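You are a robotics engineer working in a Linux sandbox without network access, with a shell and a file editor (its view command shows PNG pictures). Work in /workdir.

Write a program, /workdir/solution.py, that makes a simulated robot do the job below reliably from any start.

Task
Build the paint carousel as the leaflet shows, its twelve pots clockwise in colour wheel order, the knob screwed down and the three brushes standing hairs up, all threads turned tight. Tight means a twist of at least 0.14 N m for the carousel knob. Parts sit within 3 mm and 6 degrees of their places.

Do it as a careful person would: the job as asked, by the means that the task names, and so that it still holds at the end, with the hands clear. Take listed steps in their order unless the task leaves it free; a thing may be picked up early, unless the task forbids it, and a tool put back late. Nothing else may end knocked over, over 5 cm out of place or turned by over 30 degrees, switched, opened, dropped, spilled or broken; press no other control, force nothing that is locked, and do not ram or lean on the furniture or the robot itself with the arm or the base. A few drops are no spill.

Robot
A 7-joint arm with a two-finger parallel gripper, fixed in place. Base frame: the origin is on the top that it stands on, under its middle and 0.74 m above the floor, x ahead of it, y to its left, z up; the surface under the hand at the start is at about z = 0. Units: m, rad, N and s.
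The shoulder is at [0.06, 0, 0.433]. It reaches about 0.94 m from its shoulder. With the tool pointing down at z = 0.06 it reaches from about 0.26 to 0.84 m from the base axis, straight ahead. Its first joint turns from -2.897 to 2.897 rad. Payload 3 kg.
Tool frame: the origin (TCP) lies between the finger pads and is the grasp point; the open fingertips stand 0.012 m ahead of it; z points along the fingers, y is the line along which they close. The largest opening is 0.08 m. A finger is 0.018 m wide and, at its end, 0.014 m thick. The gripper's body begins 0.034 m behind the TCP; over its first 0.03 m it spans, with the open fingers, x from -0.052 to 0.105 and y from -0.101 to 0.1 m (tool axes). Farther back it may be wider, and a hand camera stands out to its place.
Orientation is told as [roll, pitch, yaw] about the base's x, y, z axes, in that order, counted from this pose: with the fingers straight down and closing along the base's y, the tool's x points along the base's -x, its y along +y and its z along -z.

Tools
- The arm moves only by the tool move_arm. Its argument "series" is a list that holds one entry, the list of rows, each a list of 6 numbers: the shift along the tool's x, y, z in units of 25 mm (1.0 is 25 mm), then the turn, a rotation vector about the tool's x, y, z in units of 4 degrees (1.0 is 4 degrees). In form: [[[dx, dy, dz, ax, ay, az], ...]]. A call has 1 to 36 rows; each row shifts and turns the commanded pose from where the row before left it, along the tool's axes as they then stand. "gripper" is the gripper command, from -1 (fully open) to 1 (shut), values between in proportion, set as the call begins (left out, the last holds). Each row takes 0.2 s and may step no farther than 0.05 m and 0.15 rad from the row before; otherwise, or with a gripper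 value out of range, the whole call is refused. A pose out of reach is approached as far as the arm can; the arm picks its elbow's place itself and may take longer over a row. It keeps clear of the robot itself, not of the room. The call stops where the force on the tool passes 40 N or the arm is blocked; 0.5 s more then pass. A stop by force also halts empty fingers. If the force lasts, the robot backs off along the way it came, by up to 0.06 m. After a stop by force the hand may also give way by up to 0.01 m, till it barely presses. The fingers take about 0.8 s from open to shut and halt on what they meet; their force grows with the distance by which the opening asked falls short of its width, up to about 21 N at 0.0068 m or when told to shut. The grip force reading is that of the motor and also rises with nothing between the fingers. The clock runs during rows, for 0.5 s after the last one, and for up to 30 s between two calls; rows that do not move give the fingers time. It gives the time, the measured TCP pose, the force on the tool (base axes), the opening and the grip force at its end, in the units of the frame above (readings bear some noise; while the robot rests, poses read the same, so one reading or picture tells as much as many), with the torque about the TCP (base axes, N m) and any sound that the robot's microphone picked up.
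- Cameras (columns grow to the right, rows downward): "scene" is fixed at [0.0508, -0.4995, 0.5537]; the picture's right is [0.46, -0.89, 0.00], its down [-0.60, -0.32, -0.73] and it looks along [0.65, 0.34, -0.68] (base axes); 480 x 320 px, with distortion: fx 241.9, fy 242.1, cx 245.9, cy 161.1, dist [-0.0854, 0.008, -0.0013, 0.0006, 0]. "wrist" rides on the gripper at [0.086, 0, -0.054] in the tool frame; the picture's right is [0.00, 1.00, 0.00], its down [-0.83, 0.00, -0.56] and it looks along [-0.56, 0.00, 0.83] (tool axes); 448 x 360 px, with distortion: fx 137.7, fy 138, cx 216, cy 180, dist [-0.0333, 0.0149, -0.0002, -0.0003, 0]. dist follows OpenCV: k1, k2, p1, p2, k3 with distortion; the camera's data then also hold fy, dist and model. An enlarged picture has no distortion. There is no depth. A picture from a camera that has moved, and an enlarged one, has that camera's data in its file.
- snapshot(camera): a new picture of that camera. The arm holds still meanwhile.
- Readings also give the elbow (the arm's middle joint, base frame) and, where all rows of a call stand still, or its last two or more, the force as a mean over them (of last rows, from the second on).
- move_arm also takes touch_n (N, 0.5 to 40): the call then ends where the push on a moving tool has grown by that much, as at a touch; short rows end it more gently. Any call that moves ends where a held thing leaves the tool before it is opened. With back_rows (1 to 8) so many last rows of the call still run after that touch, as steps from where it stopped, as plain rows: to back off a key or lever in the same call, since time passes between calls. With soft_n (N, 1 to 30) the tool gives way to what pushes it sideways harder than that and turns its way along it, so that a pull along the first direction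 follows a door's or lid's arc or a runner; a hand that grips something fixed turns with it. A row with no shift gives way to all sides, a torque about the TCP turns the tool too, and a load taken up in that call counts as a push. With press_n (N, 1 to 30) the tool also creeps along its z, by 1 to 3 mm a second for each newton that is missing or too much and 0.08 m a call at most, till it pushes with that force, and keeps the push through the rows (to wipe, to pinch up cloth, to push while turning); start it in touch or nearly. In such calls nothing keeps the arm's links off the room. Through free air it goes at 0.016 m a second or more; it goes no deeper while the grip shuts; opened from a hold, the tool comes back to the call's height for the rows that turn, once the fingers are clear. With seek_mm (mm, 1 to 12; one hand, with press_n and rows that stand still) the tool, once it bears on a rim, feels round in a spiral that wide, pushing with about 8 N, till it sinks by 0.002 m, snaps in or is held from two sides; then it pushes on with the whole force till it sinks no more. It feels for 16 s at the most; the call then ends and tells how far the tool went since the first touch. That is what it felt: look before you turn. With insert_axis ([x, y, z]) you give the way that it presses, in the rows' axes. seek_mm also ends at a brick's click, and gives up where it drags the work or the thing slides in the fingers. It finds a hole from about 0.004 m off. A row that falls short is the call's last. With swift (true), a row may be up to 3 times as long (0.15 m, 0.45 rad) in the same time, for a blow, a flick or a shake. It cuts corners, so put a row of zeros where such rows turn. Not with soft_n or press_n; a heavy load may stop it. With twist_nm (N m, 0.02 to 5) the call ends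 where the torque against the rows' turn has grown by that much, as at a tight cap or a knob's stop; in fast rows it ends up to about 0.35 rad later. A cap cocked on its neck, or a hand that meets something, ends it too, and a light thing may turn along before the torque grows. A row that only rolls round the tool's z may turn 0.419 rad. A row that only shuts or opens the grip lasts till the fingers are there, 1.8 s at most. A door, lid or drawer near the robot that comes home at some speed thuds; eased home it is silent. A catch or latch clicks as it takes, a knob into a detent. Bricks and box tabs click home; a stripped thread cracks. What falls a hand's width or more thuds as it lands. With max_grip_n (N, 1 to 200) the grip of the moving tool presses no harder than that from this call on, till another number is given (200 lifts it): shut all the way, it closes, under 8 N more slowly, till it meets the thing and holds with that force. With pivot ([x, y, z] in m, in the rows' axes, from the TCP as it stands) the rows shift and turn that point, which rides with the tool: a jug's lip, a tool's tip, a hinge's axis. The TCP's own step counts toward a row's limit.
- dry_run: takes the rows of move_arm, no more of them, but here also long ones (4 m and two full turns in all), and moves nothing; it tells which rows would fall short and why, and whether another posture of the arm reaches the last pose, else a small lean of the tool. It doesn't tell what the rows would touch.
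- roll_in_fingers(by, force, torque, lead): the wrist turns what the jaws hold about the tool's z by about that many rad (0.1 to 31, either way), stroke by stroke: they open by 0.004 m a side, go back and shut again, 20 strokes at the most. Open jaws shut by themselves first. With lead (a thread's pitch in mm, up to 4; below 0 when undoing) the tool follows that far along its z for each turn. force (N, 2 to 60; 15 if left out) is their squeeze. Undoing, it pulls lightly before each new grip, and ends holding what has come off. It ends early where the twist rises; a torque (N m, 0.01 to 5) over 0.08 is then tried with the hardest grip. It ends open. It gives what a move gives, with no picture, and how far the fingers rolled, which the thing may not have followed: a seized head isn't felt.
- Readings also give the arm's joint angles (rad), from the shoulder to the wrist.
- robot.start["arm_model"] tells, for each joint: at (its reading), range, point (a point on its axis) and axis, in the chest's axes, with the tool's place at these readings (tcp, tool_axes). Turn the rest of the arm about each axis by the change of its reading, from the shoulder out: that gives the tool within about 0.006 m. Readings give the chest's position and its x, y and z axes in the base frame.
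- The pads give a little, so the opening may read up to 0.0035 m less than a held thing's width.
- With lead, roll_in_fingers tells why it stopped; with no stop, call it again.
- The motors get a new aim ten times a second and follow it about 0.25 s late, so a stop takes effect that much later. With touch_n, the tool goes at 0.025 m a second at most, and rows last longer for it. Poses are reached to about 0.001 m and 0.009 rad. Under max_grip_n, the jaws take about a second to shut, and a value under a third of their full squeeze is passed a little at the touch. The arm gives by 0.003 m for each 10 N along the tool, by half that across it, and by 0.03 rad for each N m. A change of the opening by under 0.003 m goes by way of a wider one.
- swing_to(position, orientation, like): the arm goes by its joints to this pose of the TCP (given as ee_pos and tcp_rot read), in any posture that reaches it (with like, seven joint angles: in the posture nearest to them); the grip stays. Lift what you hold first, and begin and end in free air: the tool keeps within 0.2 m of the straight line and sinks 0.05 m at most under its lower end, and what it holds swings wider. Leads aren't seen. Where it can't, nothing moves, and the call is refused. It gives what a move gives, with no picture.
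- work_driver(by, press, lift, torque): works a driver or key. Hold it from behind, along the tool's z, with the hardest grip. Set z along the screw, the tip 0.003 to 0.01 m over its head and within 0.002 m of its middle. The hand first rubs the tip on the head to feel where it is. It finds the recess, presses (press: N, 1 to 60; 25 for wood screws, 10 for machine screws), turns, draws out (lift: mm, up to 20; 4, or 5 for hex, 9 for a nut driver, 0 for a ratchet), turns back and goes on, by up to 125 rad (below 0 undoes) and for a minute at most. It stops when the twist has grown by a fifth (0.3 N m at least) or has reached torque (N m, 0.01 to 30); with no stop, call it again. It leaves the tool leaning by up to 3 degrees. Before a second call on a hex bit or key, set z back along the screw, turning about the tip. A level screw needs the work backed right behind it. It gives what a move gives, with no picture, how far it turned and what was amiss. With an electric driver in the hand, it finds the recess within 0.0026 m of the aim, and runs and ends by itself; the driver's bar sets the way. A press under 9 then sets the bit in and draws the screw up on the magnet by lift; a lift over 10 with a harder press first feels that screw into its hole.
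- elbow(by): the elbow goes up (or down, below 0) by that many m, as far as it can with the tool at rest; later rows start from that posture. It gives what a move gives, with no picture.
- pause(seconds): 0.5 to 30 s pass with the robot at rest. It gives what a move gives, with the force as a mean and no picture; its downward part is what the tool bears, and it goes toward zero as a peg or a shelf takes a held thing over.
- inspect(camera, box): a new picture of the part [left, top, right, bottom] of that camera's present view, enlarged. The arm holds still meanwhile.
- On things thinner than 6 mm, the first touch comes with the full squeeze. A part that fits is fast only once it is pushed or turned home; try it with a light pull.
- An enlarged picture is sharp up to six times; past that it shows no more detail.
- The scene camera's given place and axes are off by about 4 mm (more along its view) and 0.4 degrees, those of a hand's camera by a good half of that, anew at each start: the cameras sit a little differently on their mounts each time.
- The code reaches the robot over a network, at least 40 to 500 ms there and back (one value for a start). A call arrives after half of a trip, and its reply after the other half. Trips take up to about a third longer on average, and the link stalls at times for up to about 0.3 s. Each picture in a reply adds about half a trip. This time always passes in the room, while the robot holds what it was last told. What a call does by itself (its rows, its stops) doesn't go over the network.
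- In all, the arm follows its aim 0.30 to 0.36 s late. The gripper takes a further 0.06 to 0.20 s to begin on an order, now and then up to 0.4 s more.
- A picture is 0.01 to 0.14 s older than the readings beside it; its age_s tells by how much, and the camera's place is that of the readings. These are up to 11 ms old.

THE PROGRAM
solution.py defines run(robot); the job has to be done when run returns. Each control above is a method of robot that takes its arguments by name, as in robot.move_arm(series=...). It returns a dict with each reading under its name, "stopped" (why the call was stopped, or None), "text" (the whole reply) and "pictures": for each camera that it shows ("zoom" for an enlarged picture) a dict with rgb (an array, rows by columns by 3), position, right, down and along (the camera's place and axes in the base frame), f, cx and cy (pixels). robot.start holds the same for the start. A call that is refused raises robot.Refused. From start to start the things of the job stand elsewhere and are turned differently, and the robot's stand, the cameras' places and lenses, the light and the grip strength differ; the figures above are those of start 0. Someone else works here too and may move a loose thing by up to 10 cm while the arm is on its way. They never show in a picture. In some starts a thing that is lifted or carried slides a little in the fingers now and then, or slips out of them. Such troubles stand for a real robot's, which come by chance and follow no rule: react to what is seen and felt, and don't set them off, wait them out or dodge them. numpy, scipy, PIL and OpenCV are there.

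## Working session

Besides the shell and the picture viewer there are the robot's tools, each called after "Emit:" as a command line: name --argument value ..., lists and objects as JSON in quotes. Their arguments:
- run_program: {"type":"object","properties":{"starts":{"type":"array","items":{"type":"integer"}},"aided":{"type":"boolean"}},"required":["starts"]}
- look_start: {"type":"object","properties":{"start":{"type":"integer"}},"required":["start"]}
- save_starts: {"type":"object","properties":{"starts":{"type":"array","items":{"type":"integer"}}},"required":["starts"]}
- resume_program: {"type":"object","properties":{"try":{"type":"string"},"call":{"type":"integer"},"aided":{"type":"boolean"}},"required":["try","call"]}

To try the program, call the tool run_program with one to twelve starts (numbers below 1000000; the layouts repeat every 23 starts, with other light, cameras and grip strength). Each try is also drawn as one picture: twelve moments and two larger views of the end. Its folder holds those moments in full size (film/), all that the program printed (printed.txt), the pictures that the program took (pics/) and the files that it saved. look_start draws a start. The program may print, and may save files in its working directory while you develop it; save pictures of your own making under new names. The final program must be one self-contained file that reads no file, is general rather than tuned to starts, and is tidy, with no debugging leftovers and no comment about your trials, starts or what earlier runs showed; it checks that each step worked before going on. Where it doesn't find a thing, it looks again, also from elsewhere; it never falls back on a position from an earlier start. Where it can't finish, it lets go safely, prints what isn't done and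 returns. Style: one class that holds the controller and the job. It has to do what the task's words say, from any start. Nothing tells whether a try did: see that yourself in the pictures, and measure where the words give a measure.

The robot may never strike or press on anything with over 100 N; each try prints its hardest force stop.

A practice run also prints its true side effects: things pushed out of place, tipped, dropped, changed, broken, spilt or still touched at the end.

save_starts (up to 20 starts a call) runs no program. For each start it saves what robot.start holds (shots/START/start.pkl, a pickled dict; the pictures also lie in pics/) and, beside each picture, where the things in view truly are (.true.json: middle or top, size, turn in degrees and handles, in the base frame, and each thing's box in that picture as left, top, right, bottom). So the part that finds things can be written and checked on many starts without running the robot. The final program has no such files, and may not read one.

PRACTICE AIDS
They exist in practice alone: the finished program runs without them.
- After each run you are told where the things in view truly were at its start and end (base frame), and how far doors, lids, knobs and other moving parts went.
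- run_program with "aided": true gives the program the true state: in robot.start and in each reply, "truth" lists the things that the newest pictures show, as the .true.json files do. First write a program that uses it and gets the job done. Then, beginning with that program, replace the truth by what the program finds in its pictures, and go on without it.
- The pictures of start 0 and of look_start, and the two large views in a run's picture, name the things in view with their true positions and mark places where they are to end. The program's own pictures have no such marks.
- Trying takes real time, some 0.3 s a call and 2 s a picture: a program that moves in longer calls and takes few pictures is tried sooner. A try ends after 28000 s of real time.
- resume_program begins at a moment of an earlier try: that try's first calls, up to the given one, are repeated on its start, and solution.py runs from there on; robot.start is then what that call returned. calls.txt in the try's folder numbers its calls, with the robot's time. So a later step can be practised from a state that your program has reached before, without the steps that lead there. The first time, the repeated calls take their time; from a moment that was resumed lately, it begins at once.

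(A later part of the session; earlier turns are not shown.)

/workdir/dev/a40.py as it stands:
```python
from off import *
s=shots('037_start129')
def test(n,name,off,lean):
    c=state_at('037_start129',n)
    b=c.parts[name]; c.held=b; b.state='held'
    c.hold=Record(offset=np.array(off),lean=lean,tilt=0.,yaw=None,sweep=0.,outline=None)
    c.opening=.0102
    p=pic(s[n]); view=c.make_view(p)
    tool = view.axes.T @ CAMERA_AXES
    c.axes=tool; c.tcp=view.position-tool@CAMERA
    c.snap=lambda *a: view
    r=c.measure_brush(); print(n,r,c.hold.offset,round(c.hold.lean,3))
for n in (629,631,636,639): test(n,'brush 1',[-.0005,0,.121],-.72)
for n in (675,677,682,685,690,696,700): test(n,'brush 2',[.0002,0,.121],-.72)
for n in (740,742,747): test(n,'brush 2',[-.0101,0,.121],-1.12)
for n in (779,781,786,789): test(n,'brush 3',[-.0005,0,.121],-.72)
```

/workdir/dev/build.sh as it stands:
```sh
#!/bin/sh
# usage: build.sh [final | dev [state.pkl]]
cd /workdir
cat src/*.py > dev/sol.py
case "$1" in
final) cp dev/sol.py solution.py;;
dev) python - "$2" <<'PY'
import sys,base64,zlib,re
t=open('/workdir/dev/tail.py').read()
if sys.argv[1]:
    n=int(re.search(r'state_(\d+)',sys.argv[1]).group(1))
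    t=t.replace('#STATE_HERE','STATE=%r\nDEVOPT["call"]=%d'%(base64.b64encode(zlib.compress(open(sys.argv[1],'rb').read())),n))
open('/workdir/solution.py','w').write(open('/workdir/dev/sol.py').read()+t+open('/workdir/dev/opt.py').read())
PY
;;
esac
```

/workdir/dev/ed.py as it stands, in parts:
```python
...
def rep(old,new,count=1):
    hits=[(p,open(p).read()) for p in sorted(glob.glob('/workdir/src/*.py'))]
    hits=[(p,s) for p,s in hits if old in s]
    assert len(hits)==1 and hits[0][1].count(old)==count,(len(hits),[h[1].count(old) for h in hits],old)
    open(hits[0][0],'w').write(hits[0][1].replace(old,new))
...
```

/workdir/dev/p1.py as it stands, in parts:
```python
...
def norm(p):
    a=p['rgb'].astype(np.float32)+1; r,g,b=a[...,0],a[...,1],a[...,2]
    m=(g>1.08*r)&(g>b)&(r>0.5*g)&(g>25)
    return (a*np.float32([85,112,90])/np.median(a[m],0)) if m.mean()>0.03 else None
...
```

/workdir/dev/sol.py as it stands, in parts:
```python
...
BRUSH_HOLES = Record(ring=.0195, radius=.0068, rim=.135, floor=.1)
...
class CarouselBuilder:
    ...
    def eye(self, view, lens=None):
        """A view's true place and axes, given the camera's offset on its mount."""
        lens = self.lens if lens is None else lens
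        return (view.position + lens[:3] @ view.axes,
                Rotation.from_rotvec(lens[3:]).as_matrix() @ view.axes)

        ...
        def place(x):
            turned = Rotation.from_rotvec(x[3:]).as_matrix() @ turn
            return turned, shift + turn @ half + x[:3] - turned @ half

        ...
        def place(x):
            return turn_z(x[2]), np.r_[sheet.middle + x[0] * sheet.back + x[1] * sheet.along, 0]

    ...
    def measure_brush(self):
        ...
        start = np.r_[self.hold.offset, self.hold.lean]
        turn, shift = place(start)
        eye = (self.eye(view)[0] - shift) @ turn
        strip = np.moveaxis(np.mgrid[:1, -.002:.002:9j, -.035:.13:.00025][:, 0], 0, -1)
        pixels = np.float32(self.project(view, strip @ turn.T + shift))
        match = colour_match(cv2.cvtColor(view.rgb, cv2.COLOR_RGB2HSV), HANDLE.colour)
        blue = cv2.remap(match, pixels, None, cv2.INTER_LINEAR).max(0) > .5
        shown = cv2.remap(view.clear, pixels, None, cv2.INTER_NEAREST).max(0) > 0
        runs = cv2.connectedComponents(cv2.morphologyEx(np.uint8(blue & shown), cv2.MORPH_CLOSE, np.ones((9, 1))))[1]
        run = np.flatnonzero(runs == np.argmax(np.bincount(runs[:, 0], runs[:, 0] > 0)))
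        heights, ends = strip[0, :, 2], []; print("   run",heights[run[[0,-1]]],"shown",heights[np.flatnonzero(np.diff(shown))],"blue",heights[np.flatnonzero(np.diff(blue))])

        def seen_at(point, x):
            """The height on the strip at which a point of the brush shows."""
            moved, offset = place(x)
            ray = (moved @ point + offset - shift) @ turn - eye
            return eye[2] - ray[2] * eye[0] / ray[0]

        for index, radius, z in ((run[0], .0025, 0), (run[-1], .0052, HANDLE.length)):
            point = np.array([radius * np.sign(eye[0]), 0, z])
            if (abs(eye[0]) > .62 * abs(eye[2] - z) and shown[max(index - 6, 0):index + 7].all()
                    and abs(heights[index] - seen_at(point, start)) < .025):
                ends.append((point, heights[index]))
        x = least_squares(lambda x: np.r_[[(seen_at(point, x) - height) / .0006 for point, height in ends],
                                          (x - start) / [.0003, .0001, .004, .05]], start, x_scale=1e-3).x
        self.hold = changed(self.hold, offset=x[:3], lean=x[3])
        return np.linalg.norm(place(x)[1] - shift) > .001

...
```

```bash
cd /workdir/dev; cat ed.py | head -30; python - <<'E'
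from ed import *
rep('''        runs = cv2.connectedComponents(cv2.morphologyEx(np.uint8(blue & shown), cv2.MORPH_CLOSE, np.ones((9, 1))))[1]
''','''        if blue.mean() < .3:
            return False
        runs = cv2.connectedComponents(cv2.morphologyEx(np.uint8(blue), cv2.MORPH_CLOSE, np.ones((9, 1))))[1]
''')
rep('''            if (abs(eye[0]) > .62 * abs(eye[2] - z) and shown[max(index - 6, 0):index + 7].all()
                    and abs(heights[index] - seen_at(point, start)) < .025):''','''            if (abs(eye[0]) > .62 * abs(eye[2] - z) and shown[max(index - 6, 0):index + 7].all()
                    and abs(heights[index] - seen_at(point, start)) < .015 and (z or shift[2] > BRUSH_HOLES.rim)):''')
rep("return np.linalg.norm(place(x)[1] - shift) > .001","return np.linalg.norm(place(x)[1] - shift) > .0015")
E
sh build.sh; python a40.py; cd ..; sh dev/build.sh dev; cat dev/opt.py
```

```text
import glob
def rep(old,new,count=1):
    hits=[(p,open(p).read()) for p in sorted(glob.glob('/workdir/src/*.py'))]
    hits=[(p,s) for p,s in hits if old in s]
    assert len(hits)==1 and hits[0][1].count(old)==count,(len(hits),[h[1].count(old) for h in hits],old)
    open(hits[0][0],'w').write(hits[0][1].replace(old,new))
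def setdef(name,text):
    """replace a method (4-space indent) or function by name"""
    import re
    for p in sorted(glob.glob('/workdir/src/*.py')):
        s=open(p).read()
        m=re.search(r'^( *)(@staticmethod\n *)?def %s\(.*\n((\1 +.*)?\n)*'%name,s,re.M)
        if m:
            body=m.group(0); tail=body[len(body.rstrip('\n')):]
            open(p,'w').write(s[:m.start()]+(text.strip('\n')+tail if text else '')+s[m.end():]); return
    raise KeyError(name)
def after(name,text):
    import re
    for p in sorted(glob.glob('/workdir/src/*.py')):
        s=open(p).read()
        m=re.search(r'^( *)(@staticmethod\n *)?def %s\(.*\n((\1 +.*)?\n)*'%name,s,re.M)
        if m:
            e=m.start()+len(m.group(0).rstrip('\n'))
            open(p,'w').write(s[:e]+('\n\n' if m.group(1) else '\n\n\n')+text.strip('\n')+s[e:]); return
    raise KeyError(name)
629 True [-0.0005 -0.      0.1227] -0.689
631 True [-0.0005  0.      0.1229] -0.685
636 True [-0.0005 -0.      0.1228] -0.676
639 True [-0.0005 -0.      0.1229] -0.684
675 True [ 0.0002 -0.      0.1226] -0.719
677 True [ 0.0002 -0.      0.1226] -0.719
682 False [0.0002 0.     0.121 ] -0.72
685 False [0.0002 0.     0.121 ] -0.72
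690 False [0.0002 0.     0.121 ] -0.72
696 False [ 0.0002 -0.      0.1223] -0.719
700 False [0.0002 0.     0.1223] -0.719
740 True [-0.0101 -0.      0.1219] -1.092
742 True [-0.0101 -0.      0.1219] -1.092
747 True [-0.0101  0.      0.1219] -1.095
779 True [-0.0005  0.      0.1239] -0.694
781 True [-0.0005  0.      0.1236] -0.699
786 True [-0.0005  0.      0.1237] -0.708
789 True [-0.0005 -0.      0.1239] -0.701
```

Emit:
run_program --starts '[118,119,121,126,131,117,120,123,124,125,128,130]' --aided true

```text
start 118: the program ran to its end; ended at 1351 s after 746 calls; force stops 0; side effects: none; picture: runs/038_start118/film.png
truly, at the start (base frame, m): carousel foot middle [0.381, 0.389, 0.074], turned -161.0 degrees; bronze washer middle [0.147, 0.455, 0.014], turned -70.0 degrees; pot turntable middle [0.276, 0.714, 0.024], turned -118.0 degrees; red paint pot middle [0.604, 0.117, 0.023], turned -26.0 degrees; coral paint pot middle [0.344, -0.139, 0.023], turned 176.0 degrees; orange paint pot middle [0.414, 0.256, 0.023], turned 31.0 degrees; amber paint pot middle [0.215, 0.277, 0.023], turned 19.0 degrees; yellow paint pot middle [0.203, 0.341, 0.023], turned -58.0 degrees; lime paint pot middle [0.24, 0.43, 0.023], turned -153.0 degrees; green paint pot middle [0.178, 0.125, 0.023], turned -108.0 degrees; teal paint pot middle [0.589, -0.075, 0.023], turned -36.0 degrees; blue paint pot middle [0.431, 0.184, 0.023], turned -96.0 degrees; indigo paint pot middle [0.381, 0.064, 0.023], turned -96.0 degrees; violet paint pot middle [0.282, -0.044, 0.023], turned 85.0 degrees; magenta paint pot middle [0.276, 0.243, 0.023], turned 103.0 degrees; spacer sleeve middle [0.373, 0.123, 0.01], turned 120.0 degrees
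truly, at the end (base frame, m): pot turntable middle [0.393, 0.47, 0.051], turned -11.0 degrees; red paint pot middle [0.488, 0.503, 0.054], turned -122.0 degrees; coral paint pot middle [0.493, 0.451, 0.054], turned -78.0 degrees; orange paint pot middle [0.47, 0.404, 0.054], turned 66.0 degrees; amber paint pot middle [0.427, 0.375, 0.054], turned -17.0 degrees; yellow paint pot middle [0.375, 0.37, 0.054], turned -83.0 degrees; lime paint pot middle [0.329, 0.393, 0.054], turned -168.0 degrees; green paint pot middle [0.3, 0.435, 0.054], turned 19.0 degrees; teal paint pot middle [0.296, 0.488, 0.054], turned 64.0 degrees; blue paint pot middle [0.318, 0.534, 0.054], turned -2.0 degrees; indigo paint pot middle [0.361, 0.564, 0.054], turned -41.0 degrees; violet paint pot middle [0.413, 0.568, 0.054], turned 174.0 degrees; magenta paint pot middle [0.459, 0.544, 0.054], turned 34.0 degrees; brush block middle [0.394, 0.469, 0.115], turned -39.0 degrees; stencil brush middle [0.376, 0.462, 0.176], turned 102.0 degrees; stencil brush middle [0.398, 0.489, 0.176], turned 38.0 degrees
The carousel is built; the knob took 0.27 N m.

start 119: the program ran to its end; ended at 1520 s after 775 calls; force stops 0; side effects: none; picture: runs/038_start119/film.png
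truly, at the start (base frame, m): carousel foot middle [0.476, -0.341, 0.074], turned 93.0 degrees; bronze washer middle [0.511, -0.174, 0.014], turned 178.0 degrees; pot turntable middle [0.772, -0.189, 0.024], turned 32.0 degrees; red paint pot middle [0.301, -0.454, 0.023], turned -18.0 degrees; coral paint pot middle [0.025, -0.266, 0.023], turned 47.0 degrees; orange paint pot middle [0.121, -0.332, 0.023], turned 114.0 degrees; amber paint pot middle [0.333, -0.316, 0.023], turned 8.0 degrees; yellow paint pot middle [0.101, -0.576, 0.023], turned 67.0 degrees; lime paint pot middle [0.287, -0.138, 0.023], turned -114.0 degrees; green paint pot middle [0.002, -0.629, 0.023], turned 92.0 degrees; teal paint pot middle [0.017, -0.35, 0.023], turned 6.0 degrees; blue paint pot middle [0.264, -0.314, 0.023], turned -129.0 degrees; indigo paint pot middle [0.085, -0.203, 0.023], turned -21.0 degrees; violet paint pot middle [0.327, -0.388, 0.023], turned 163.0 degrees; magenta paint pot middle [0.001, -0.541, 0.023], turned 10.0 degrees; spacer sleeve middle [0.388, -0.161, 0.01], turned 164.0 degrees
truly, at the end (base frame, m): pot turntable middle [0.476, -0.34, 0.051], turned -86.0 degrees; red paint pot middle [0.432, -0.431, 0.054], turned -9.0 degrees; coral paint pot middle [0.394, -0.396, 0.054], turned 23.0 degrees; orange paint pot middle [0.377, -0.348, 0.054], turned 176.0 degrees; amber paint pot middle [0.386, -0.297, 0.054], turned -14.0 degrees; yellow paint pot middle [0.42, -0.257, 0.054], turned 93.0 degrees; lime paint pot middle [0.47, -0.24, 0.054], turned -27.0 degrees; green paint pot middle [0.52, -0.25, 0.054], turned -171.0 degrees; teal paint pot middle [0.56, -0.284, 0.054], turned 65.0 degrees; blue paint pot middle [0.577, -0.333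, 0.054], turned -125.0 degrees; indigo paint pot middle [0.566, -0.384, 0.054], turned 20.0 degrees; violet paint pot middle [0.533, -0.423, 0.054], turned 157.0 degrees; magenta paint pot middle [0.484, -0.439, 0.054], turned -166.0 degrees; brush block middle [0.476, -0.341, 0.115], turned -75.0 degrees; stencil brush middle [0.49, -0.327, 0.176], turned -62.0 degrees; stencil brush middle [0.457, -0.336, 0.176], turned 98.0 degrees
The carousel is built; the knob took 0.23 N m.

start 121: the program ran to its end; ended at 1751 s after 982 calls; force stops 0; side effects: none; picture: runs/038_start121/film.png
truly, at the start (base frame, m): carousel foot middle [0.521, 0.113, 0.074], turned -137.0 degrees; bronze washer middle [0.477, 0.247, 0.014], turned -113.0 degrees; pot turntable middle [0.758, 0.388, 0.024], turned 49.0 degrees; red paint pot middle [0.139, -0.187, 0.023], turned 69.0 degrees; coral paint pot middle [0.278, -0.117, 0.023], turned 23.0 degrees; orange paint pot middle [0.516, 0.359, 0.023], turned -39.0 degrees; amber paint pot middle [0.54, -0.244, 0.023], turned 53.0 degrees; yellow paint pot middle [0.39, -0.047, 0.023], turned 118.0 degrees; lime paint pot middle [0.28, 0.102, 0.023], turned -7.0 degrees; green paint pot middle [0.491, -0.206, 0.023], turned -75.0 degrees; teal paint pot middle [0.32, -0.328, 0.023], turned 170.0 degrees; blue paint pot middle [0.28, -0.022, 0.023], turned -82.0 degrees; indigo paint pot middle [0.461, -0.058, 0.023], turned 66.0 degrees; violet paint pot middle [0.375, 0.071, 0.023], turned -11.0 degrees; magenta paint pot middle [0.164, -0.042, 0.023], turned 69.0 degrees; spacer sleeve middle [0.675, 0.211, 0.01], turned -176.0 degrees
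truly, at the end (base frame, m): pot turntable middle [0.522, 0.113, 0.051], turned 67.0 degrees; red paint pot middle [0.614, 0.072, 0.054], turned 101.0 degrees; coral paint pot middle [0.581, 0.033, 0.054], turned 9.0 degrees; orange paint pot middle [0.533, 0.014, 0.054], turned -63.0 degrees; amber paint pot middle [0.482, 0.022, 0.054], turned 113.0 degrees; yellow paint pot middle [0.441, 0.054, 0.054], turned -122.0 degrees; lime paint pot middle [0.423, 0.101, 0.054], turned 27.0 degrees; green paint pot middle [0.431, 0.153, 0.054], turned 100.0 degrees; teal paint pot middle [0.463, 0.194, 0.054], turned -74.0 degrees; blue paint pot middle [0.511, 0.212, 0.054], turned -10.0 degrees; indigo paint pot middle [0.562, 0.204, 0.054], turned 155.0 degrees; violet paint pot middle [0.603, 0.172, 0.054], turned 12.0 degrees; magenta paint pot middle [0.622, 0.124, 0.054], turned 133.0 degrees; brush block middle [0.521, 0.113, 0.115], turned 29.0 degrees; stencil brush middle [0.539, 0.122, 0.176], turned -73.0 degrees; stencil brush middle [0.52, 0.093, 0.176], turned -93.0 degrees
Setback: the brush 1 does not go in
Setback: the brush 1 does not go in
Setback: something is in the way of the brush 1
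Setback: the brush 1 does not go in
The carousel is built; the knob took 0.23 N m.

start 126: the program ran to its end; ended at 353 s after 183 calls; force stops 0; side effects: none; picture: runs/038_start126/film.png
truly, at the start (base frame, m): carousel foot middle [0.306, 0.413, 0.074], turned -87.0 degrees; bronze washer middle [0.195, 0.544, 0.014], turned -100.0 degrees; pot turntable middle [0.229, 0.774, 0.024], turned -150.0 degrees; red paint pot middle [0.648, 0.187, 0.023], turned 105.0 degrees; coral paint pot middle [0.578, 0.122, 0.023], turned -81.0 degrees; orange paint pot middle [0.248, 0.282, 0.023], turned -43.0 degrees; amber paint pot middle [0.422, 0.287, 0.023], turned 172.0 degrees; yellow paint pot middle [0.297, 0.01, 0.023], turned 123.0 degrees; lime paint pot middle [0.314, 0.2, 0.023], turned 43.0 degrees; green paint pot middle [0.173, 0.027, 0.023], turned -87.0 degrees; teal paint pot middle [0.35, 0.081, 0.023], turned -63.0 degrees; blue paint pot middle [0.077, 0.339, 0.023], turned 86.0 degrees; indigo paint pot middle [0.398, -0.043, 0.023], turned -16.0 degrees; violet paint pot middle [0.481, -0.075, 0.023], turned 61.0 degrees; magenta paint pot middle [0.238, -0.084, 0.023], turned -115.0 degrees; spacer sleeve middle [0.181, 0.441, 0.01], turned -116.0 degrees
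truly, at the end (base frame, m): carousel foot middle [0.306, 0.413, 0.074], turned -87.0 degrees; pot turntable middle [0.305, 0.413, 0.051], turned 72.0 degrees; coral paint pot middle [0.578, 0.122, 0.023], turned -81.0 degrees; orange paint pot middle [0.001, 0.43, 0.023], turned -1.0 degrees; amber paint pot middle [0.422, 0.287, 0.023], turned 172.0 degrees; yellow paint pot middle [0.297, 0.01, 0.023], turned 123.0 degrees; lime paint pot middle [0.314, 0.2, 0.023], turned 43.0 degrees; green paint pot middle [0.173, 0.027, 0.023], turned -87.0 degrees; teal paint pot middle [0.35, 0.081, 0.023], turned -63.0 degrees; blue paint pot middle [0.077, 0.339, 0.023], turned 86.0 degrees; indigo paint pot middle [0.398, -0.043, 0.023], turned -16.0 degrees; violet paint pot middle [0.481, -0.075, 0.023], turned 61.0 degrees; magenta paint pot middle [0.238, -0.084, 0.023], turned -115.0 degrees; spacer sleeve middle [-0.021, 0.648, 0.01], turned -94.0 degrees; brush block middle [0.088, 0.538, 0.02], turned 89.0 degrees; stencil brush middle [0.439, 0.153, 0.08], turned -78.0 degrees
                                                ^^^
AttributeError: 'types.SimpleNamespace' object has no attribute 'z'

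start 131: the program ran to its end; ended at 1731 s after 958 calls; force stops 0; side effects: none; picture: runs/038_start131/film.png
truly, at the start (base frame, m): carousel foot middle [0.328, 0.474, 0.074], turned 7.0 degrees; bronze washer middle [0.196, 0.499, 0.014], turned -97.0 degrees; pot turntable middle [0.259, 0.781, 0.024], turned 14.0 degrees; red paint pot middle [0.551, 0.131, 0.023], turned 151.0 degrees; coral paint pot middle [0.479, -0.037, 0.023], turned -179.0 degrees; orange paint pot middle [0.294, 0.283, 0.023], turned 159.0 degrees; amber paint pot middle [0.422, -0.058, 0.023], turned 61.0 degrees; yellow paint pot middle [0.489, 0.049, 0.023], turned -47.0 degrees; lime paint pot middle [0.201, 0.392, 0.023], turned 114.0 degrees; green paint pot middle [0.475, 0.19, 0.023], turned -179.0 degrees; teal paint pot middle [0.222, 0.018, 0.023], turned -124.0 degrees; blue paint pot middle [0.312, 0.202, 0.023], turned -44.0 degrees; indigo paint pot middle [0.267, 0.09, 0.023], turned -112.0 degrees; violet paint pot middle [0.185, 0.291, 0.023], turned -36.0 degrees; magenta paint pot middle [0.209, 0.222, 0.023], turned -19.0 degrees; spacer sleeve middle [0.072, 0.41, 0.01], turned 82.0 degrees
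truly, at the end (base frame, m): pot turntable middle [0.328, 0.474, 0.051], turned -101.0 degrees; red paint pot middle [0.422, 0.507, 0.054], turned -155.0 degrees; coral paint pot middle [0.427, 0.454, 0.054], turned -118.0 degrees; orange paint pot middle [0.403, 0.409, 0.054], turned -143.0 degrees; amber paint pot middle [0.36, 0.38, 0.054], turned 131.0 degrees; yellow paint pot middle [0.308, 0.377, 0.054], turned -21.0 degrees; lime paint pot middle [0.262, 0.4, 0.054], turned 96.0 degrees; green paint pot middle [0.234, 0.441, 0.054], turned 86.0 degrees; teal paint pot middle [0.23, 0.494, 0.054], turned 10.0 degrees; blue paint pot middle [0.253, 0.541, 0.054], turned 14.0 degrees; indigo paint pot middle [0.296, 0.569, 0.054], turned -41.0 degrees; violet paint pot middle [0.348, 0.573, 0.054], turned -18.0 degrees; magenta paint pot middle [0.395, 0.55, 0.054], turned -105.0 degrees; brush block middle [0.328, 0.474, 0.115], turned -66.0 degrees; stencil brush middle [0.339, 0.49, 0.176], turned -33.0 degrees; stencil brush middle [0.335, 0.457, 0.176], turned -75.0 degrees
Setback: the jaws missed the green
Setback: the brush 1 does not go in
Setback: the brush 1 does not go in
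The carousel is built; the knob took 0.31 N m.

start 117: the program ran to its end; ended at 1456 s after 839 calls; force stops 0; side effects: none; picture: runs/038_start117/film.png
truly, at the start (base frame, m): carousel foot middle [0.4, 0.297, 0.074], turned -107.0 degrees; bronze washer middle [0.196, 0.144, 0.014], turned -11.0 degrees; pot turntable middle [-0.092, 0.32, 0.024], turned 11.0 degrees; red paint pot middle [0.544, 0.561, 0.023], turned 26.0 degrees; coral paint pot middle [0.71, 0.367, 0.023], turned -25.0 degrees; orange paint pot middle [0.619, 0.375, 0.023], turned 82.0 degrees; amber paint pot middle [0.422, 0.442, 0.023], turned 84.0 degrees; yellow paint pot middle [0.385, 0.075, 0.023], turned -65.0 degrees; lime paint pot middle [0.492, 0.165, 0.023], turned 34.0 degrees; green paint pot middle [0.798, 0.355, 0.023], turned -35.0 degrees; teal paint pot middle [0.618, 0.095, 0.023], turned 9.0 degrees; blue paint pot middle [0.358, 0.141, 0.023], turned -145.0 degrees; indigo paint pot middle [0.62, 0.608, 0.023], turned 78.0 degrees; violet paint pot middle [0.783, 0.263, 0.023], turned 57.0 degrees; magenta paint pot middle [0.557, 0.295, 0.023], turned -69.0 degrees; spacer sleeve middle [0.253, 0.403, 0.01], turned 39.0 degrees
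truly, at the end (base frame, m): pot turntable middle [0.4, 0.297, 0.051], turned -58.0 degrees; red paint pot middle [0.447, 0.386, 0.054], turned 56.0 degrees; coral paint pot middle [0.485, 0.351, 0.054], turned -15.0 degrees; orange paint pot middle [0.5, 0.302, 0.054], turned 101.0 degrees; amber paint pot middle [0.488, 0.252, 0.054], turned 58.0 degrees; yellow paint pot middle [0.453, 0.214, 0.054], turned -66.0 degrees; lime paint pot middle [0.404, 0.198, 0.054], turned 105.0 degrees; green paint pot middle [0.354, 0.21, 0.054], turned 142.0 degrees; teal paint pot middle [0.316, 0.245, 0.054], turned -6.0 degrees; blue paint pot middle [0.3, 0.295, 0.054], turned 47.0 degrees; indigo paint pot middle [0.312, 0.346, 0.054], turned -66.0 degrees; violet paint pot middle [0.348, 0.383, 0.054], turned 140.0 degrees; magenta paint pot middle [0.396, 0.398, 0.054], turned -29.0 degrees; brush block middle [0.4, 0.297, 0.115], turned 110.0 degrees; stencil brush middle [0.393, 0.316, 0.176], turned 69.0 degrees; stencil brush middle [0.386, 0.283, 0.176], turned -142.0 degrees
Setback: the turntable slipped out of the fingers
Setback: the block slipped out of the fingers
The carousel is built; the knob took 0.25 N m.

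start 120: the program ran to its end; ended at 1732 s after 850 calls; force stops 0; side effects: none; picture: runs/038_start120/film.png
truly, at the start (base frame, m): carousel foot middle [0.276, 0.271, 0.074], turned -3.0 degrees; bronze washer middle [0.247, 0.118, 0.014], turned 21.0 degrees; pot turntable middle [-0.039, 0.298, 0.024], turned -176.0 degrees; red paint pot middle [0.633, 0.329, 0.023], turned 64.0 degrees; coral paint pot middle [0.757, 0.424, 0.023], turned -17.0 degrees; orange paint pot middle [0.589, 0.185, 0.023], turned -67.0 degrees; amber paint pot middle [0.439, 0.421, 0.023], turned 34.0 degrees; yellow paint pot middle [0.403, 0.336, 0.023], turned -2.0 degrees; lime paint pot middle [0.706, 0.282, 0.023], turned -140.0 degrees; green paint pot middle [0.506, 0.232, 0.023], turned -65.0 degrees; teal paint pot middle [0.639, 0.594, 0.023], turned -58.0 degrees; blue paint pot middle [0.488, 0.588, 0.023], turned -57.0 degrees; indigo paint pot middle [0.395, 0.26, 0.023], turned -37.0 degrees; violet paint pot middle [0.56, 0.329, 0.023], turned -31.0 degrees; magenta paint pot middle [0.565, 0.261, 0.023], turned -103.0 degrees; spacer sleeve middle [0.268, 0.415, 0.01], turned 65.0 degrees
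truly, at the end (base frame, m): pot turntable middle [0.276, 0.271, 0.051], turned 127.0 degrees; red paint pot middle [0.316, 0.363, 0.054], turned 94.0 degrees; coral paint pot middle [0.357, 0.331, 0.054], turned 122.0 degrees; orange paint pot middle [0.377, 0.283, 0.054], turned -69.0 degrees; amber paint pot middle [0.369, 0.232, 0.054], turned 147.0 degrees; yellow paint pot middle [0.336, 0.192, 0.054], turned -17.0 degrees; lime paint pot middle [0.289, 0.172, 0.054], turned 153.0 degrees; green paint pot middle [0.237, 0.179, 0.054], turned 121.0 degrees; teal paint pot middle [0.197, 0.211, 0.054], turned 38.0 degrees; blue paint pot middle [0.178, 0.26, 0.054], turned 88.0 degrees; indigo paint pot middle [0.186, 0.31, 0.054], turned -7.0 degrees; violet paint pot middle [0.217, 0.351, 0.054], turned -19.0 degrees; magenta paint pot middle [0.265, 0.37, 0.054], turned -114.0 degrees; brush block middle [0.276, 0.271, 0.115], turned 123.0 degrees; stencil brush middle [0.545, 0.47, 0.08], turned -6.0 degrees; stencil brush middle [0.593, 0.465, 0.08], turned -6.0 degrees
Setback: the brush 1 does not go in
Setback: the brush 1 does not go in
Setback: the hand cannot get at the brush 2
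Setback: the hand cannot get at the brush 2
Setback: the hand cannot get at the brush 2
Setback: the hand cannot get at the brush 2
Setback: the hand cannot get at the brush 2
Setback: the hand cannot get at the brush 2
Not done: brush 2, brush 3.

start 123: the program ran to its end; ended at 1283 s after 733 calls; force stops 0; side effects: none; picture: runs/038_start123/film.png
truly, at the start (base frame, m): carousel foot middle [0.362, 0.415, 0.074], turned 139.0 degrees; bronze washer middle [0.244, 0.588, 0.014], turned -66.0 degrees; pot turntable middle [0.214, 0.78, 0.024], turned -98.0 degrees; red paint pot middle [0.256, 0.146, 0.023], turned -176.0 degrees; coral paint pot middle [0.41, -0.011, 0.023], turned -57.0 degrees; orange paint pot middle [0.212, 0.261, 0.023], turned -157.0 degrees; amber paint pot middle [0.397, 0.078, 0.023], turned -46.0 degrees; yellow paint pot middle [0.185, 0.09, 0.023], turned 0.0 degrees; lime paint pot middle [0.362, 0.184, 0.023], turned 31.0 degrees; green paint pot middle [0.468, -0.085, 0.023], turned 149.0 degrees; teal paint pot middle [0.39, 0.265, 0.023], turned -30.0 degrees; blue paint pot middle [0.312, 0.034, 0.023], turned 152.0 degrees; indigo paint pot middle [0.451, 0.237, 0.023], turned -70.0 degrees; violet paint pot middle [0.154, 0.381, 0.023], turned 60.0 degrees; magenta paint pot middle [0.22, -0.055, 0.023], turned -104.0 degrees; spacer sleeve middle [0.212, 0.395, 0.01], turned -140.0 degrees
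truly, at the end (base frame, m): pot turntable middle [0.362, 0.414, 0.051], turned 110.0 degrees; red paint pot middle [0.461, 0.397, 0.054], turned -154.0 degrees; coral paint pot middle [0.439, 0.351, 0.054], turned 37.0 degrees; orange paint pot middle [0.396, 0.32, 0.054], turned -179.0 degrees; amber paint pot middle [0.345, 0.314, 0.054], turned -48.0 degrees; yellow paint pot middle [0.297, 0.337, 0.054], turned 137.0 degrees; lime paint pot middle [0.267, 0.379, 0.054], turned 60.0 degrees; green paint pot middle [0.263, 0.43, 0.054], turned -171.0 degrees; teal paint pot middle [0.285, 0.477, 0.054], turned -30.0 degrees; blue paint pot middle [0.328, 0.509, 0.054], turned 166.0 degrees; indigo paint pot middle [0.378, 0.512, 0.054], turned -19.0 degrees; violet paint pot middle [0.425, 0.49, 0.054], turned 18.0 degrees; magenta paint pot middle [0.455, 0.449, 0.054], turned 35.0 degrees; brush block middle [0.362, 0.414, 0.115], turned 134.0 degrees; stencil brush middle [0.356, 0.395, 0.176], turned -135.0 degrees; stencil brush middle [0.38, 0.419, 0.176], turned -52.0 degrees
The carousel is built; the knob took 0.23 N m.

start 124: the program ran to its end; ended at 2741 s after 1618 calls; force stops 0; side effects: none; picture: runs/038_start124/film.png
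truly, at the start (base frame, m): carousel foot middle [0.28, 0.348, 0.074], turned 0.0 degrees; bronze washer middle [0.172, 0.129, 0.014], turned -8.0 degrees; pot turntable middle [-0.045, 0.323, 0.024], turned -13.0 degrees; red paint pot middle [0.762, 0.295, 0.023], turned 45.0 degrees; coral paint pot middle [0.703, 0.508, 0.023], turned 84.0 degrees; orange paint pot middle [0.307, 0.461, 0.023], turned 28.0 degrees; amber paint pot middle [0.49, 0.265, 0.023], turned -121.0 degrees; yellow paint pot middle [0.395, 0.388, 0.023], turned 155.0 degrees; lime paint pot middle [0.801, 0.367, 0.023], turned 36.0 degrees; green paint pot middle [0.417, 0.315, 0.023], turned -91.0 degrees; teal paint pot middle [0.445, 0.115, 0.023], turned 142.0 degrees; blue paint pot middle [0.558, 0.605, 0.023], turned 105.0 degrees; indigo paint pot middle [0.488, 0.382, 0.023], turned -113.0 degrees; violet paint pot middle [0.595, 0.331, 0.023], turned -117.0 degrees; magenta paint pot middle [0.551, 0.39, 0.023], turned -81.0 degrees; spacer sleeve middle [0.208, 0.197, 0.01], turned 108.0 degrees
truly, at the end (base frame, m): pot turntable middle [0.279, 0.348, 0.051], turned -61.0 degrees; red paint pot middle [0.281, 0.447, 0.054], turned 82.0 degrees; coral paint pot middle [0.33, 0.433, 0.054], turned -157.0 degrees; orange paint pot middle [0.366, 0.396, 0.054], turned 14.0 degrees; amber paint pot middle [0.379, 0.347, 0.054], turned -166.0 degrees; yellow paint pot middle [0.365, 0.297, 0.054], turned 129.0 degrees; lime paint pot middle [0.327, 0.261, 0.054], turned -157.0 degrees; green paint pot middle [0.278, 0.248, 0.054], turned -59.0 degrees; teal paint pot middle [0.227, 0.261, 0.054], turned -177.0 degrees; blue paint pot middle [0.193, 0.298, 0.054], turned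 144.0 degrees; indigo paint pot middle [0.178, 0.349, 0.054], turned -38.0 degrees; violet paint pot middle [0.192, 0.399, 0.054], turned -83.0 degrees; magenta paint pot middle [0.231, 0.435, 0.054], turned -141.0 degrees; brush block middle [0.28, 0.349, 0.115], turned -9.0 degrees; stencil brush middle [0.253, 0.318, 0.113], turned -165.0 degrees; stencil brush middle [0.594, 0.463, 0.08], turned 1.0 degrees
Setback: the red slipped out of the fingers
Setback: the amber slipped out of the fingers
Setback: the hand cannot leave the knob as it now holds it
Setback: the brush 1 does not sit in its place
Setback: the camera cannot get a view from above
Setback: the camera cannot get a view from above
Setback: the camera cannot get a view from above
Setback: the camera cannot get a view from above
Setback: the camera cannot get a view from above
Setback: the camera cannot get a view from above
Setback: the camera cannot get a view from above
Setback: the camera cannot get a view from above
Setback: the camera cannot get a view from above
Setback: the camera cannot get a view from above
Setback: the camera cannot get a view from above
Not done: brush 1, brush 2, brush 3.

start 125: the program ran to its end; ended at 1393 s after 676 calls; force stops 0; side effects: none; picture: runs/038_start125/film.png
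truly, at the start (base frame, m): carousel foot middle [0.383, 0.489, 0.074], turned -12.0 degrees; bronze washer middle [0.237, 0.478, 0.014], turned -71.0 degrees; pot turntable middle [0.3, 0.784, 0.024], turned 20.0 degrees; red paint pot middle [0.21, 0.104, 0.023], turned -41.0 degrees; coral paint pot middle [0.321, -0.018, 0.023], turned -153.0 degrees; orange paint pot middle [0.149, 0.442, 0.023], turned -104.0 degrees; amber paint pot middle [0.62, 0.105, 0.023], turned -163.0 degrees; yellow paint pot middle [0.534, -0.052, 0.023], turned 116.0 degrees; lime paint pot middle [0.341, 0.074, 0.023], turned 94.0 degrees; green paint pot middle [0.354, 0.283, 0.023], turned -97.0 degrees; teal paint pot middle [0.404, 0.014, 0.023], turned 177.0 degrees; blue paint pot middle [0.542, 0.123, 0.023], turned -114.0 degrees; indigo paint pot middle [0.446, -0.048, 0.023], turned -98.0 degrees; violet paint pot middle [0.108, 0.382, 0.023], turned -138.0 degrees; magenta paint pot middle [0.428, 0.246, 0.023], turned 82.0 degrees; spacer sleeve middle [0.066, 0.502, 0.01], turned -168.0 degrees
truly, at the end (base frame, m): pot turntable middle [0.383, 0.488, 0.051], turned -99.0 degrees; red paint pot middle [0.475, 0.523, 0.054], turned -178.0 degrees; coral paint pot middle [0.48, 0.472, 0.054], turned 95.0 degrees; orange paint pot middle [0.459, 0.425, 0.054], turned -71.0 degrees; amber paint pot middle [0.418, 0.395, 0.054], turned -92.0 degrees; yellow paint pot middle [0.367, 0.391, 0.054], turned -176.0 degrees; lime paint pot middle [0.319, 0.41, 0.054], turned 157.0 degrees; green paint pot middle [0.288, 0.453, 0.054], turned 98.0 degrees; teal paint pot middle [0.283, 0.504, 0.054], turned -81.0 degrees; blue paint pot middle [0.304, 0.551, 0.054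], turned -49.0 degrees; indigo paint pot middle [0.346, 0.581, 0.054], turned 14.0 degrees; violet paint pot middle [0.399, 0.587, 0.054], turned 56.0 degrees; magenta paint pot middle [0.444, 0.566, 0.054], turned 169.0 degrees; brush block middle [0.383, 0.489, 0.115], turned 103.0 degrees; stencil brush middle [0.379, 0.509, 0.176], turned 26.0 degrees; stencil brush middle [0.37, 0.476, 0.176], turned 158.0 degrees
The carousel is built; the knob took 0.21 N m.

start 128: the program ran to its end; ended at 1447 s after 804 calls; force stops 0; side effects: none; picture: runs/038_start128/film.png
truly, at the start (base frame, m): carousel foot middle [0.268, 0.306, 0.074], turned 1.0 degrees; bronze washer middle [0.17, 0.158, 0.014], turned -19.0 degrees; pot turntable middle [-0.02, 0.348, 0.024], turned 0.0 degrees; red paint pot middle [0.486, 0.327, 0.023], turned 114.0 degrees; coral paint pot middle [0.679, 0.211, 0.023], turned -122.0 degrees; orange paint pot middle [0.764, 0.211, 0.023], turned -18.0 degrees; amber paint pot middle [0.532, 0.259, 0.023], turned 45.0 degrees; yellow paint pot middle [0.444, 0.268, 0.023], turned 174.0 degrees; lime paint pot middle [0.264, 0.437, 0.023], turned 42.0 degrees; green paint pot middle [0.409, 0.333, 0.023], turned -171.0 degrees; teal paint pot middle [0.68, 0.548, 0.023], turned -142.0 degrees; blue paint pot middle [0.388, 0.445, 0.023], turned 169.0 degrees; indigo paint pot middle [0.726, 0.337, 0.023], turned 3.0 degrees; violet paint pot middle [0.539, 0.566, 0.023], turned 159.0 degrees; magenta paint pot middle [0.459, 0.408, 0.023], turned 11.0 degrees; spacer sleeve middle [0.154, 0.351, 0.01], turned 104.0 degrees
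truly, at the end (base frame, m): pot turntable middle [0.268, 0.306, 0.051], turned -46.0 degrees; red paint pot middle [0.295, 0.402, 0.054], turned 128.0 degrees; coral paint pot middle [0.34, 0.376, 0.054], turned -125.0 degrees; orange paint pot middle [0.365, 0.332, 0.054], turned -11.0 degrees; amber paint pot middle [0.365, 0.279, 0.054], turned 20.0 degrees; yellow paint pot middle [0.338, 0.236, 0.054], turned 129.0 degrees; lime paint pot middle [0.293, 0.21, 0.054], turned -7.0 degrees; green paint pot middle [0.242, 0.21, 0.054], turned -37.0 degrees; teal paint pot middle [0.198, 0.236, 0.054], turned -21.0 degrees; blue paint pot middle [0.172, 0.282, 0.054], turned -138.0 degrees; indigo paint pot middle [0.172, 0.334, 0.054], turned 46.0 degrees; violet paint pot middle [0.198, 0.378, 0.054], turned -92.0 degrees; magenta paint pot middle [0.243, 0.404, 0.054], turned -154.0 degrees; spacer sleeve middle [0.268, 0.306, 0.085], turned -15.0 degrees; brush block middle [0.268, 0.306, 0.115], turned -83.0 degrees; stencil brush middle [0.285, 0.318, 0.176], turned 32.0 degrees
Setback: the views of the brush block disagree
The carousel is built; the knob took 0.23 N m.

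start 130: the program ran to its end; ended at 1496 s after 765 calls; force stops 0; side effects: none; picture: runs/038_start130/film.png
truly, at the start (base frame, m): carousel foot middle [0.35, 0.389, 0.074], turned 13.0 degrees; bronze washer middle [0.164, 0.524, 0.014], turned -71.0 degrees; pot turntable middle [0.246, 0.754, 0.024], turned -52.0 degrees; red paint pot middle [0.336, 0.123, 0.023], turned -6.0 degrees; coral paint pot middle [0.546, 0.074, 0.023], turned 176.0 degrees; orange paint pot middle [0.186, -0.08, 0.023], turned 148.0 degrees; amber paint pot middle [0.282, 0.052, 0.023], turned 172.0 degrees; yellow paint pot middle [0.62, 0.056, 0.023], turned 45.0 degrees; lime paint pot middle [0.335, -0.026, 0.023], turned 124.0 degrees; green paint pot middle [0.279, 0.153, 0.023], turned 31.0 degrees; teal paint pot middle [0.198, 0.113, 0.023], turned 31.0 degrees; blue paint pot middle [0.194, 0.241, 0.023], turned -172.0 degrees; indigo paint pot middle [0.267, -0.078, 0.023], turned 20.0 degrees; violet paint pot middle [0.253, 0.244, 0.023], turned 6.0 degrees; magenta paint pot middle [0.455, 0.234, 0.023], turned -85.0 degrees; spacer sleeve middle [0.355, 0.246, 0.01], turned 167.0 degrees
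truly, at the end (base frame, m): pot turntable middle [0.278, 0.455, 0.051], turned -179.0 degrees; red paint pot middle [0.367, 0.407, 0.054], turned 8.0 degrees; coral paint pot middle [0.33, 0.369, 0.054], turned -143.0 degrees; orange paint pot middle [0.28, 0.356, 0.054], turned 144.0 degrees; amber paint pot middle [0.231, 0.368, 0.054], turned -107.0 degrees; yellow paint pot middle [0.194, 0.404, 0.054], turned 46.0 degrees; lime paint pot middle [0.178, 0.454, 0.054], turned -91.0 degrees; green paint pot middle [0.191, 0.505, 0.054], turned 67.0 degrees; teal paint pot middle [0.227, 0.542, 0.054], turned 80.0 degrees; blue paint pot middle [0.277, 0.556, 0.054], turned -138.0 degrees; indigo paint pot middle [0.327, 0.543, 0.054], turned 96.0 degrees; violet paint pot middle [0.365, 0.507, 0.054], turned -51.0 degrees; magenta paint pot middle [0.379, 0.458, 0.054], turned -20.0 degrees; brush block middle [0.278, 0.455, 0.115], turned 149.0 degrees; stencil brush middle [0.296, 0.465, 0.176], turned 11.0 degrees; stencil brush middle [0.278, 0.435, 0.176], turned -93.0 degrees
Setback: the washer does not sit in its place
The carousel is built; the knob took 0.21 N m.
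```

```bash
cd /workdir; tail -30 runs/038_start126/log.txt | cut -c1-220; for s in 121 131 120 124; do echo == $s; grep -a -n "^ *! step\|> step brush" runs/038_start$s/log.txt | cut -c1-200; done
```

```text
    self.mount(part)
    ~~~~~~~~~~^^^^^^
  File "solution.py", line 2060, in g
    r = f(self, *a, **k)
  File "solution.py", line 1880, in mount
    self.move_aside(part)
    ~~~~~~~~~~~~~~~^^^^^^
  File "solution.py", line 2060, in g
    r = f(self, *a, **k)
  File "solution.py", line 1780, in move_aside
    if not self.take(part, lambda: self.plan_move(part, UPRIGHT, plan_leaving)
           ~~~~~~~~~^^^^^^^^^^^^^^^^^^^^^^^^^^^^^^^^^^^^^^^^^^^^^^^^^^^^^^^^^^
                     or self.plan_tight(part, plan_leaving)):
                     ^^^^^^^^^^^^^^^^^^^^^^^^^^^^^^^^^^^^^^^
  File "solution.py", line 2060, in g
    r = f(self, *a, **k)
  File "solution.py", line 1635, in take
    plan = plan_taking()
  File "solution.py", line 1781, in <lambda>
    or self.plan_tight(part, plan_leaving)):
       ~~~~~~~~~~~~~~~^^^^^^^^^^^^^^^^^^^^
  File "solution.py", line 2083, in g
    if r is not None or extra or t > 1.5: log("<", name, short(r) if r is not None else "", extra, "cpu %.1f" % t if t > 1.5 else "")
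                                                         ~~~~~^^^
  File "solution.py", line 2008, in short
    if hasattr(x, "pose"): return "plan(%s cost %.2f z %.3f tilt %.2f n%d/%d)" % (x.pose, x.cost, x.z, x.hold.tilt, len(x.full), len(x.empty))
                                                                                                  ^^^
AttributeError: 'types.SimpleNamespace' object has no attribute 'z'

cpu total 16
== 121
1743:  > step brush 1 loose
1835:  ! step RuntimeError('the brush 1 does not go in')
1880:  > step brush 1 lost
1913:  > step brush 1 loose
2016:  ! step RuntimeError('the brush 1 does not go in')
2060:  > step brush 1 lost
2096:  > step brush 1 loose
2162:  ! step RuntimeError('something is in the way of the brush 1')
2207:  > step brush 1 lost
2248:  > step brush 1 loose
2347:  ! step RuntimeError('the brush 1 does not go in')
2392:  > step brush 1 lost
2424:  > step brush 1 loose
2535:  > step brush 2 loose
2622:  > step brush 3 loose
== 131
1090:  ! step RuntimeError('the jaws missed the green')
1994:  > step brush 1 loose
2099:  ! step RuntimeError('the brush 1 does not go in')
2143:  > step brush 1 lost
2180:  > step brush 1 loose
2279:  ! step RuntimeError('the brush 1 does not go in')
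2331:  > step brush 1 lost
2371:  > step brush 1 loose
2462:  > step brush 2 loose
2547:  > step brush 3 loose
== 120
1917:  > step brush 1 loose
2009:  ! step RuntimeError('the brush 1 does not go in')
2049:  > step brush 1 lost
2086:  > step brush 1 loose
2173:  ! step RuntimeError('the brush 1 does not go in')
2216:  > step brush 1 lost
2247:  > step brush 1 loose
2333:  > step brush 2 loose
2394:  ! step RuntimeError('the hand cannot get at the brush 2')
2416:  > step brush 2 lost
2429:  > step brush 2 loose
2485:  ! step RuntimeError('the hand cannot get at the brush 2')
2506:  > step brush 2 lost
2519:  > step brush 2 loose
2575:  ! step RuntimeError('the hand cannot get at the brush 2')
2596:  > step brush 2 lost
2609:  > step brush 2 loose
2666:  ! step RuntimeError('the hand cannot get at the brush 2')
2687:  > step brush 2 lost
2700:  > step brush 2 loose
2757:  ! step RuntimeError('the hand cannot get at the brush 2')
2778:  > step brush 2 lost
2791:  > step brush 2 loose
2847:  ! step RuntimeError('the hand cannot get at the brush 2')
2868:  > step brush 2 lost
== 124
968:  ! step RuntimeError('the red slipped out of the fingers')
1383:  ! step RuntimeError('the amber slipped out of the fingers')
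2437:  ! step RuntimeError('the hand cannot leave the knob as it now holds it')
2612:  > step brush 1 loose
2712:  ! step RuntimeError('the brush 1 does not sit in its place')
2742:  > step brush 1 lost
2876:  ! step RuntimeError('the camera cannot get a view from above')
2897:  > step brush 1 lost
3036:  ! step RuntimeError('the camera cannot get a view from above')
3058:  > step brush 1 lost
3186:  ! step RuntimeError('the camera cannot get a view from above')
3207:  > step brush 1 lost
3342:  ! step RuntimeError('the camera cannot get a view from above')
3363:  > step brush 1 lost
3488:  ! step RuntimeError('the camera cannot get a view from above')
3509:  > step brush 1 lost
3644:  ! step RuntimeError('the camera cannot get a view from above')
3666:  > step brush 1 lost
3795:  ! step RuntimeError('the camera cannot get a view from above')
3817:  > step brush 1 lost
3954:  ! step RuntimeError('the camera cannot get a view from above')
3975:  > step brush 1 lost
4102:  ! step RuntimeError('the camera cannot get a view from above')
4124:  > step brush 1 lost
4260:  ! step RuntimeError('the camera cannot get a view from above')
4282:  > step brush 1 lost
4418:  ! step RuntimeError('the camera cannot get a view from above')
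```

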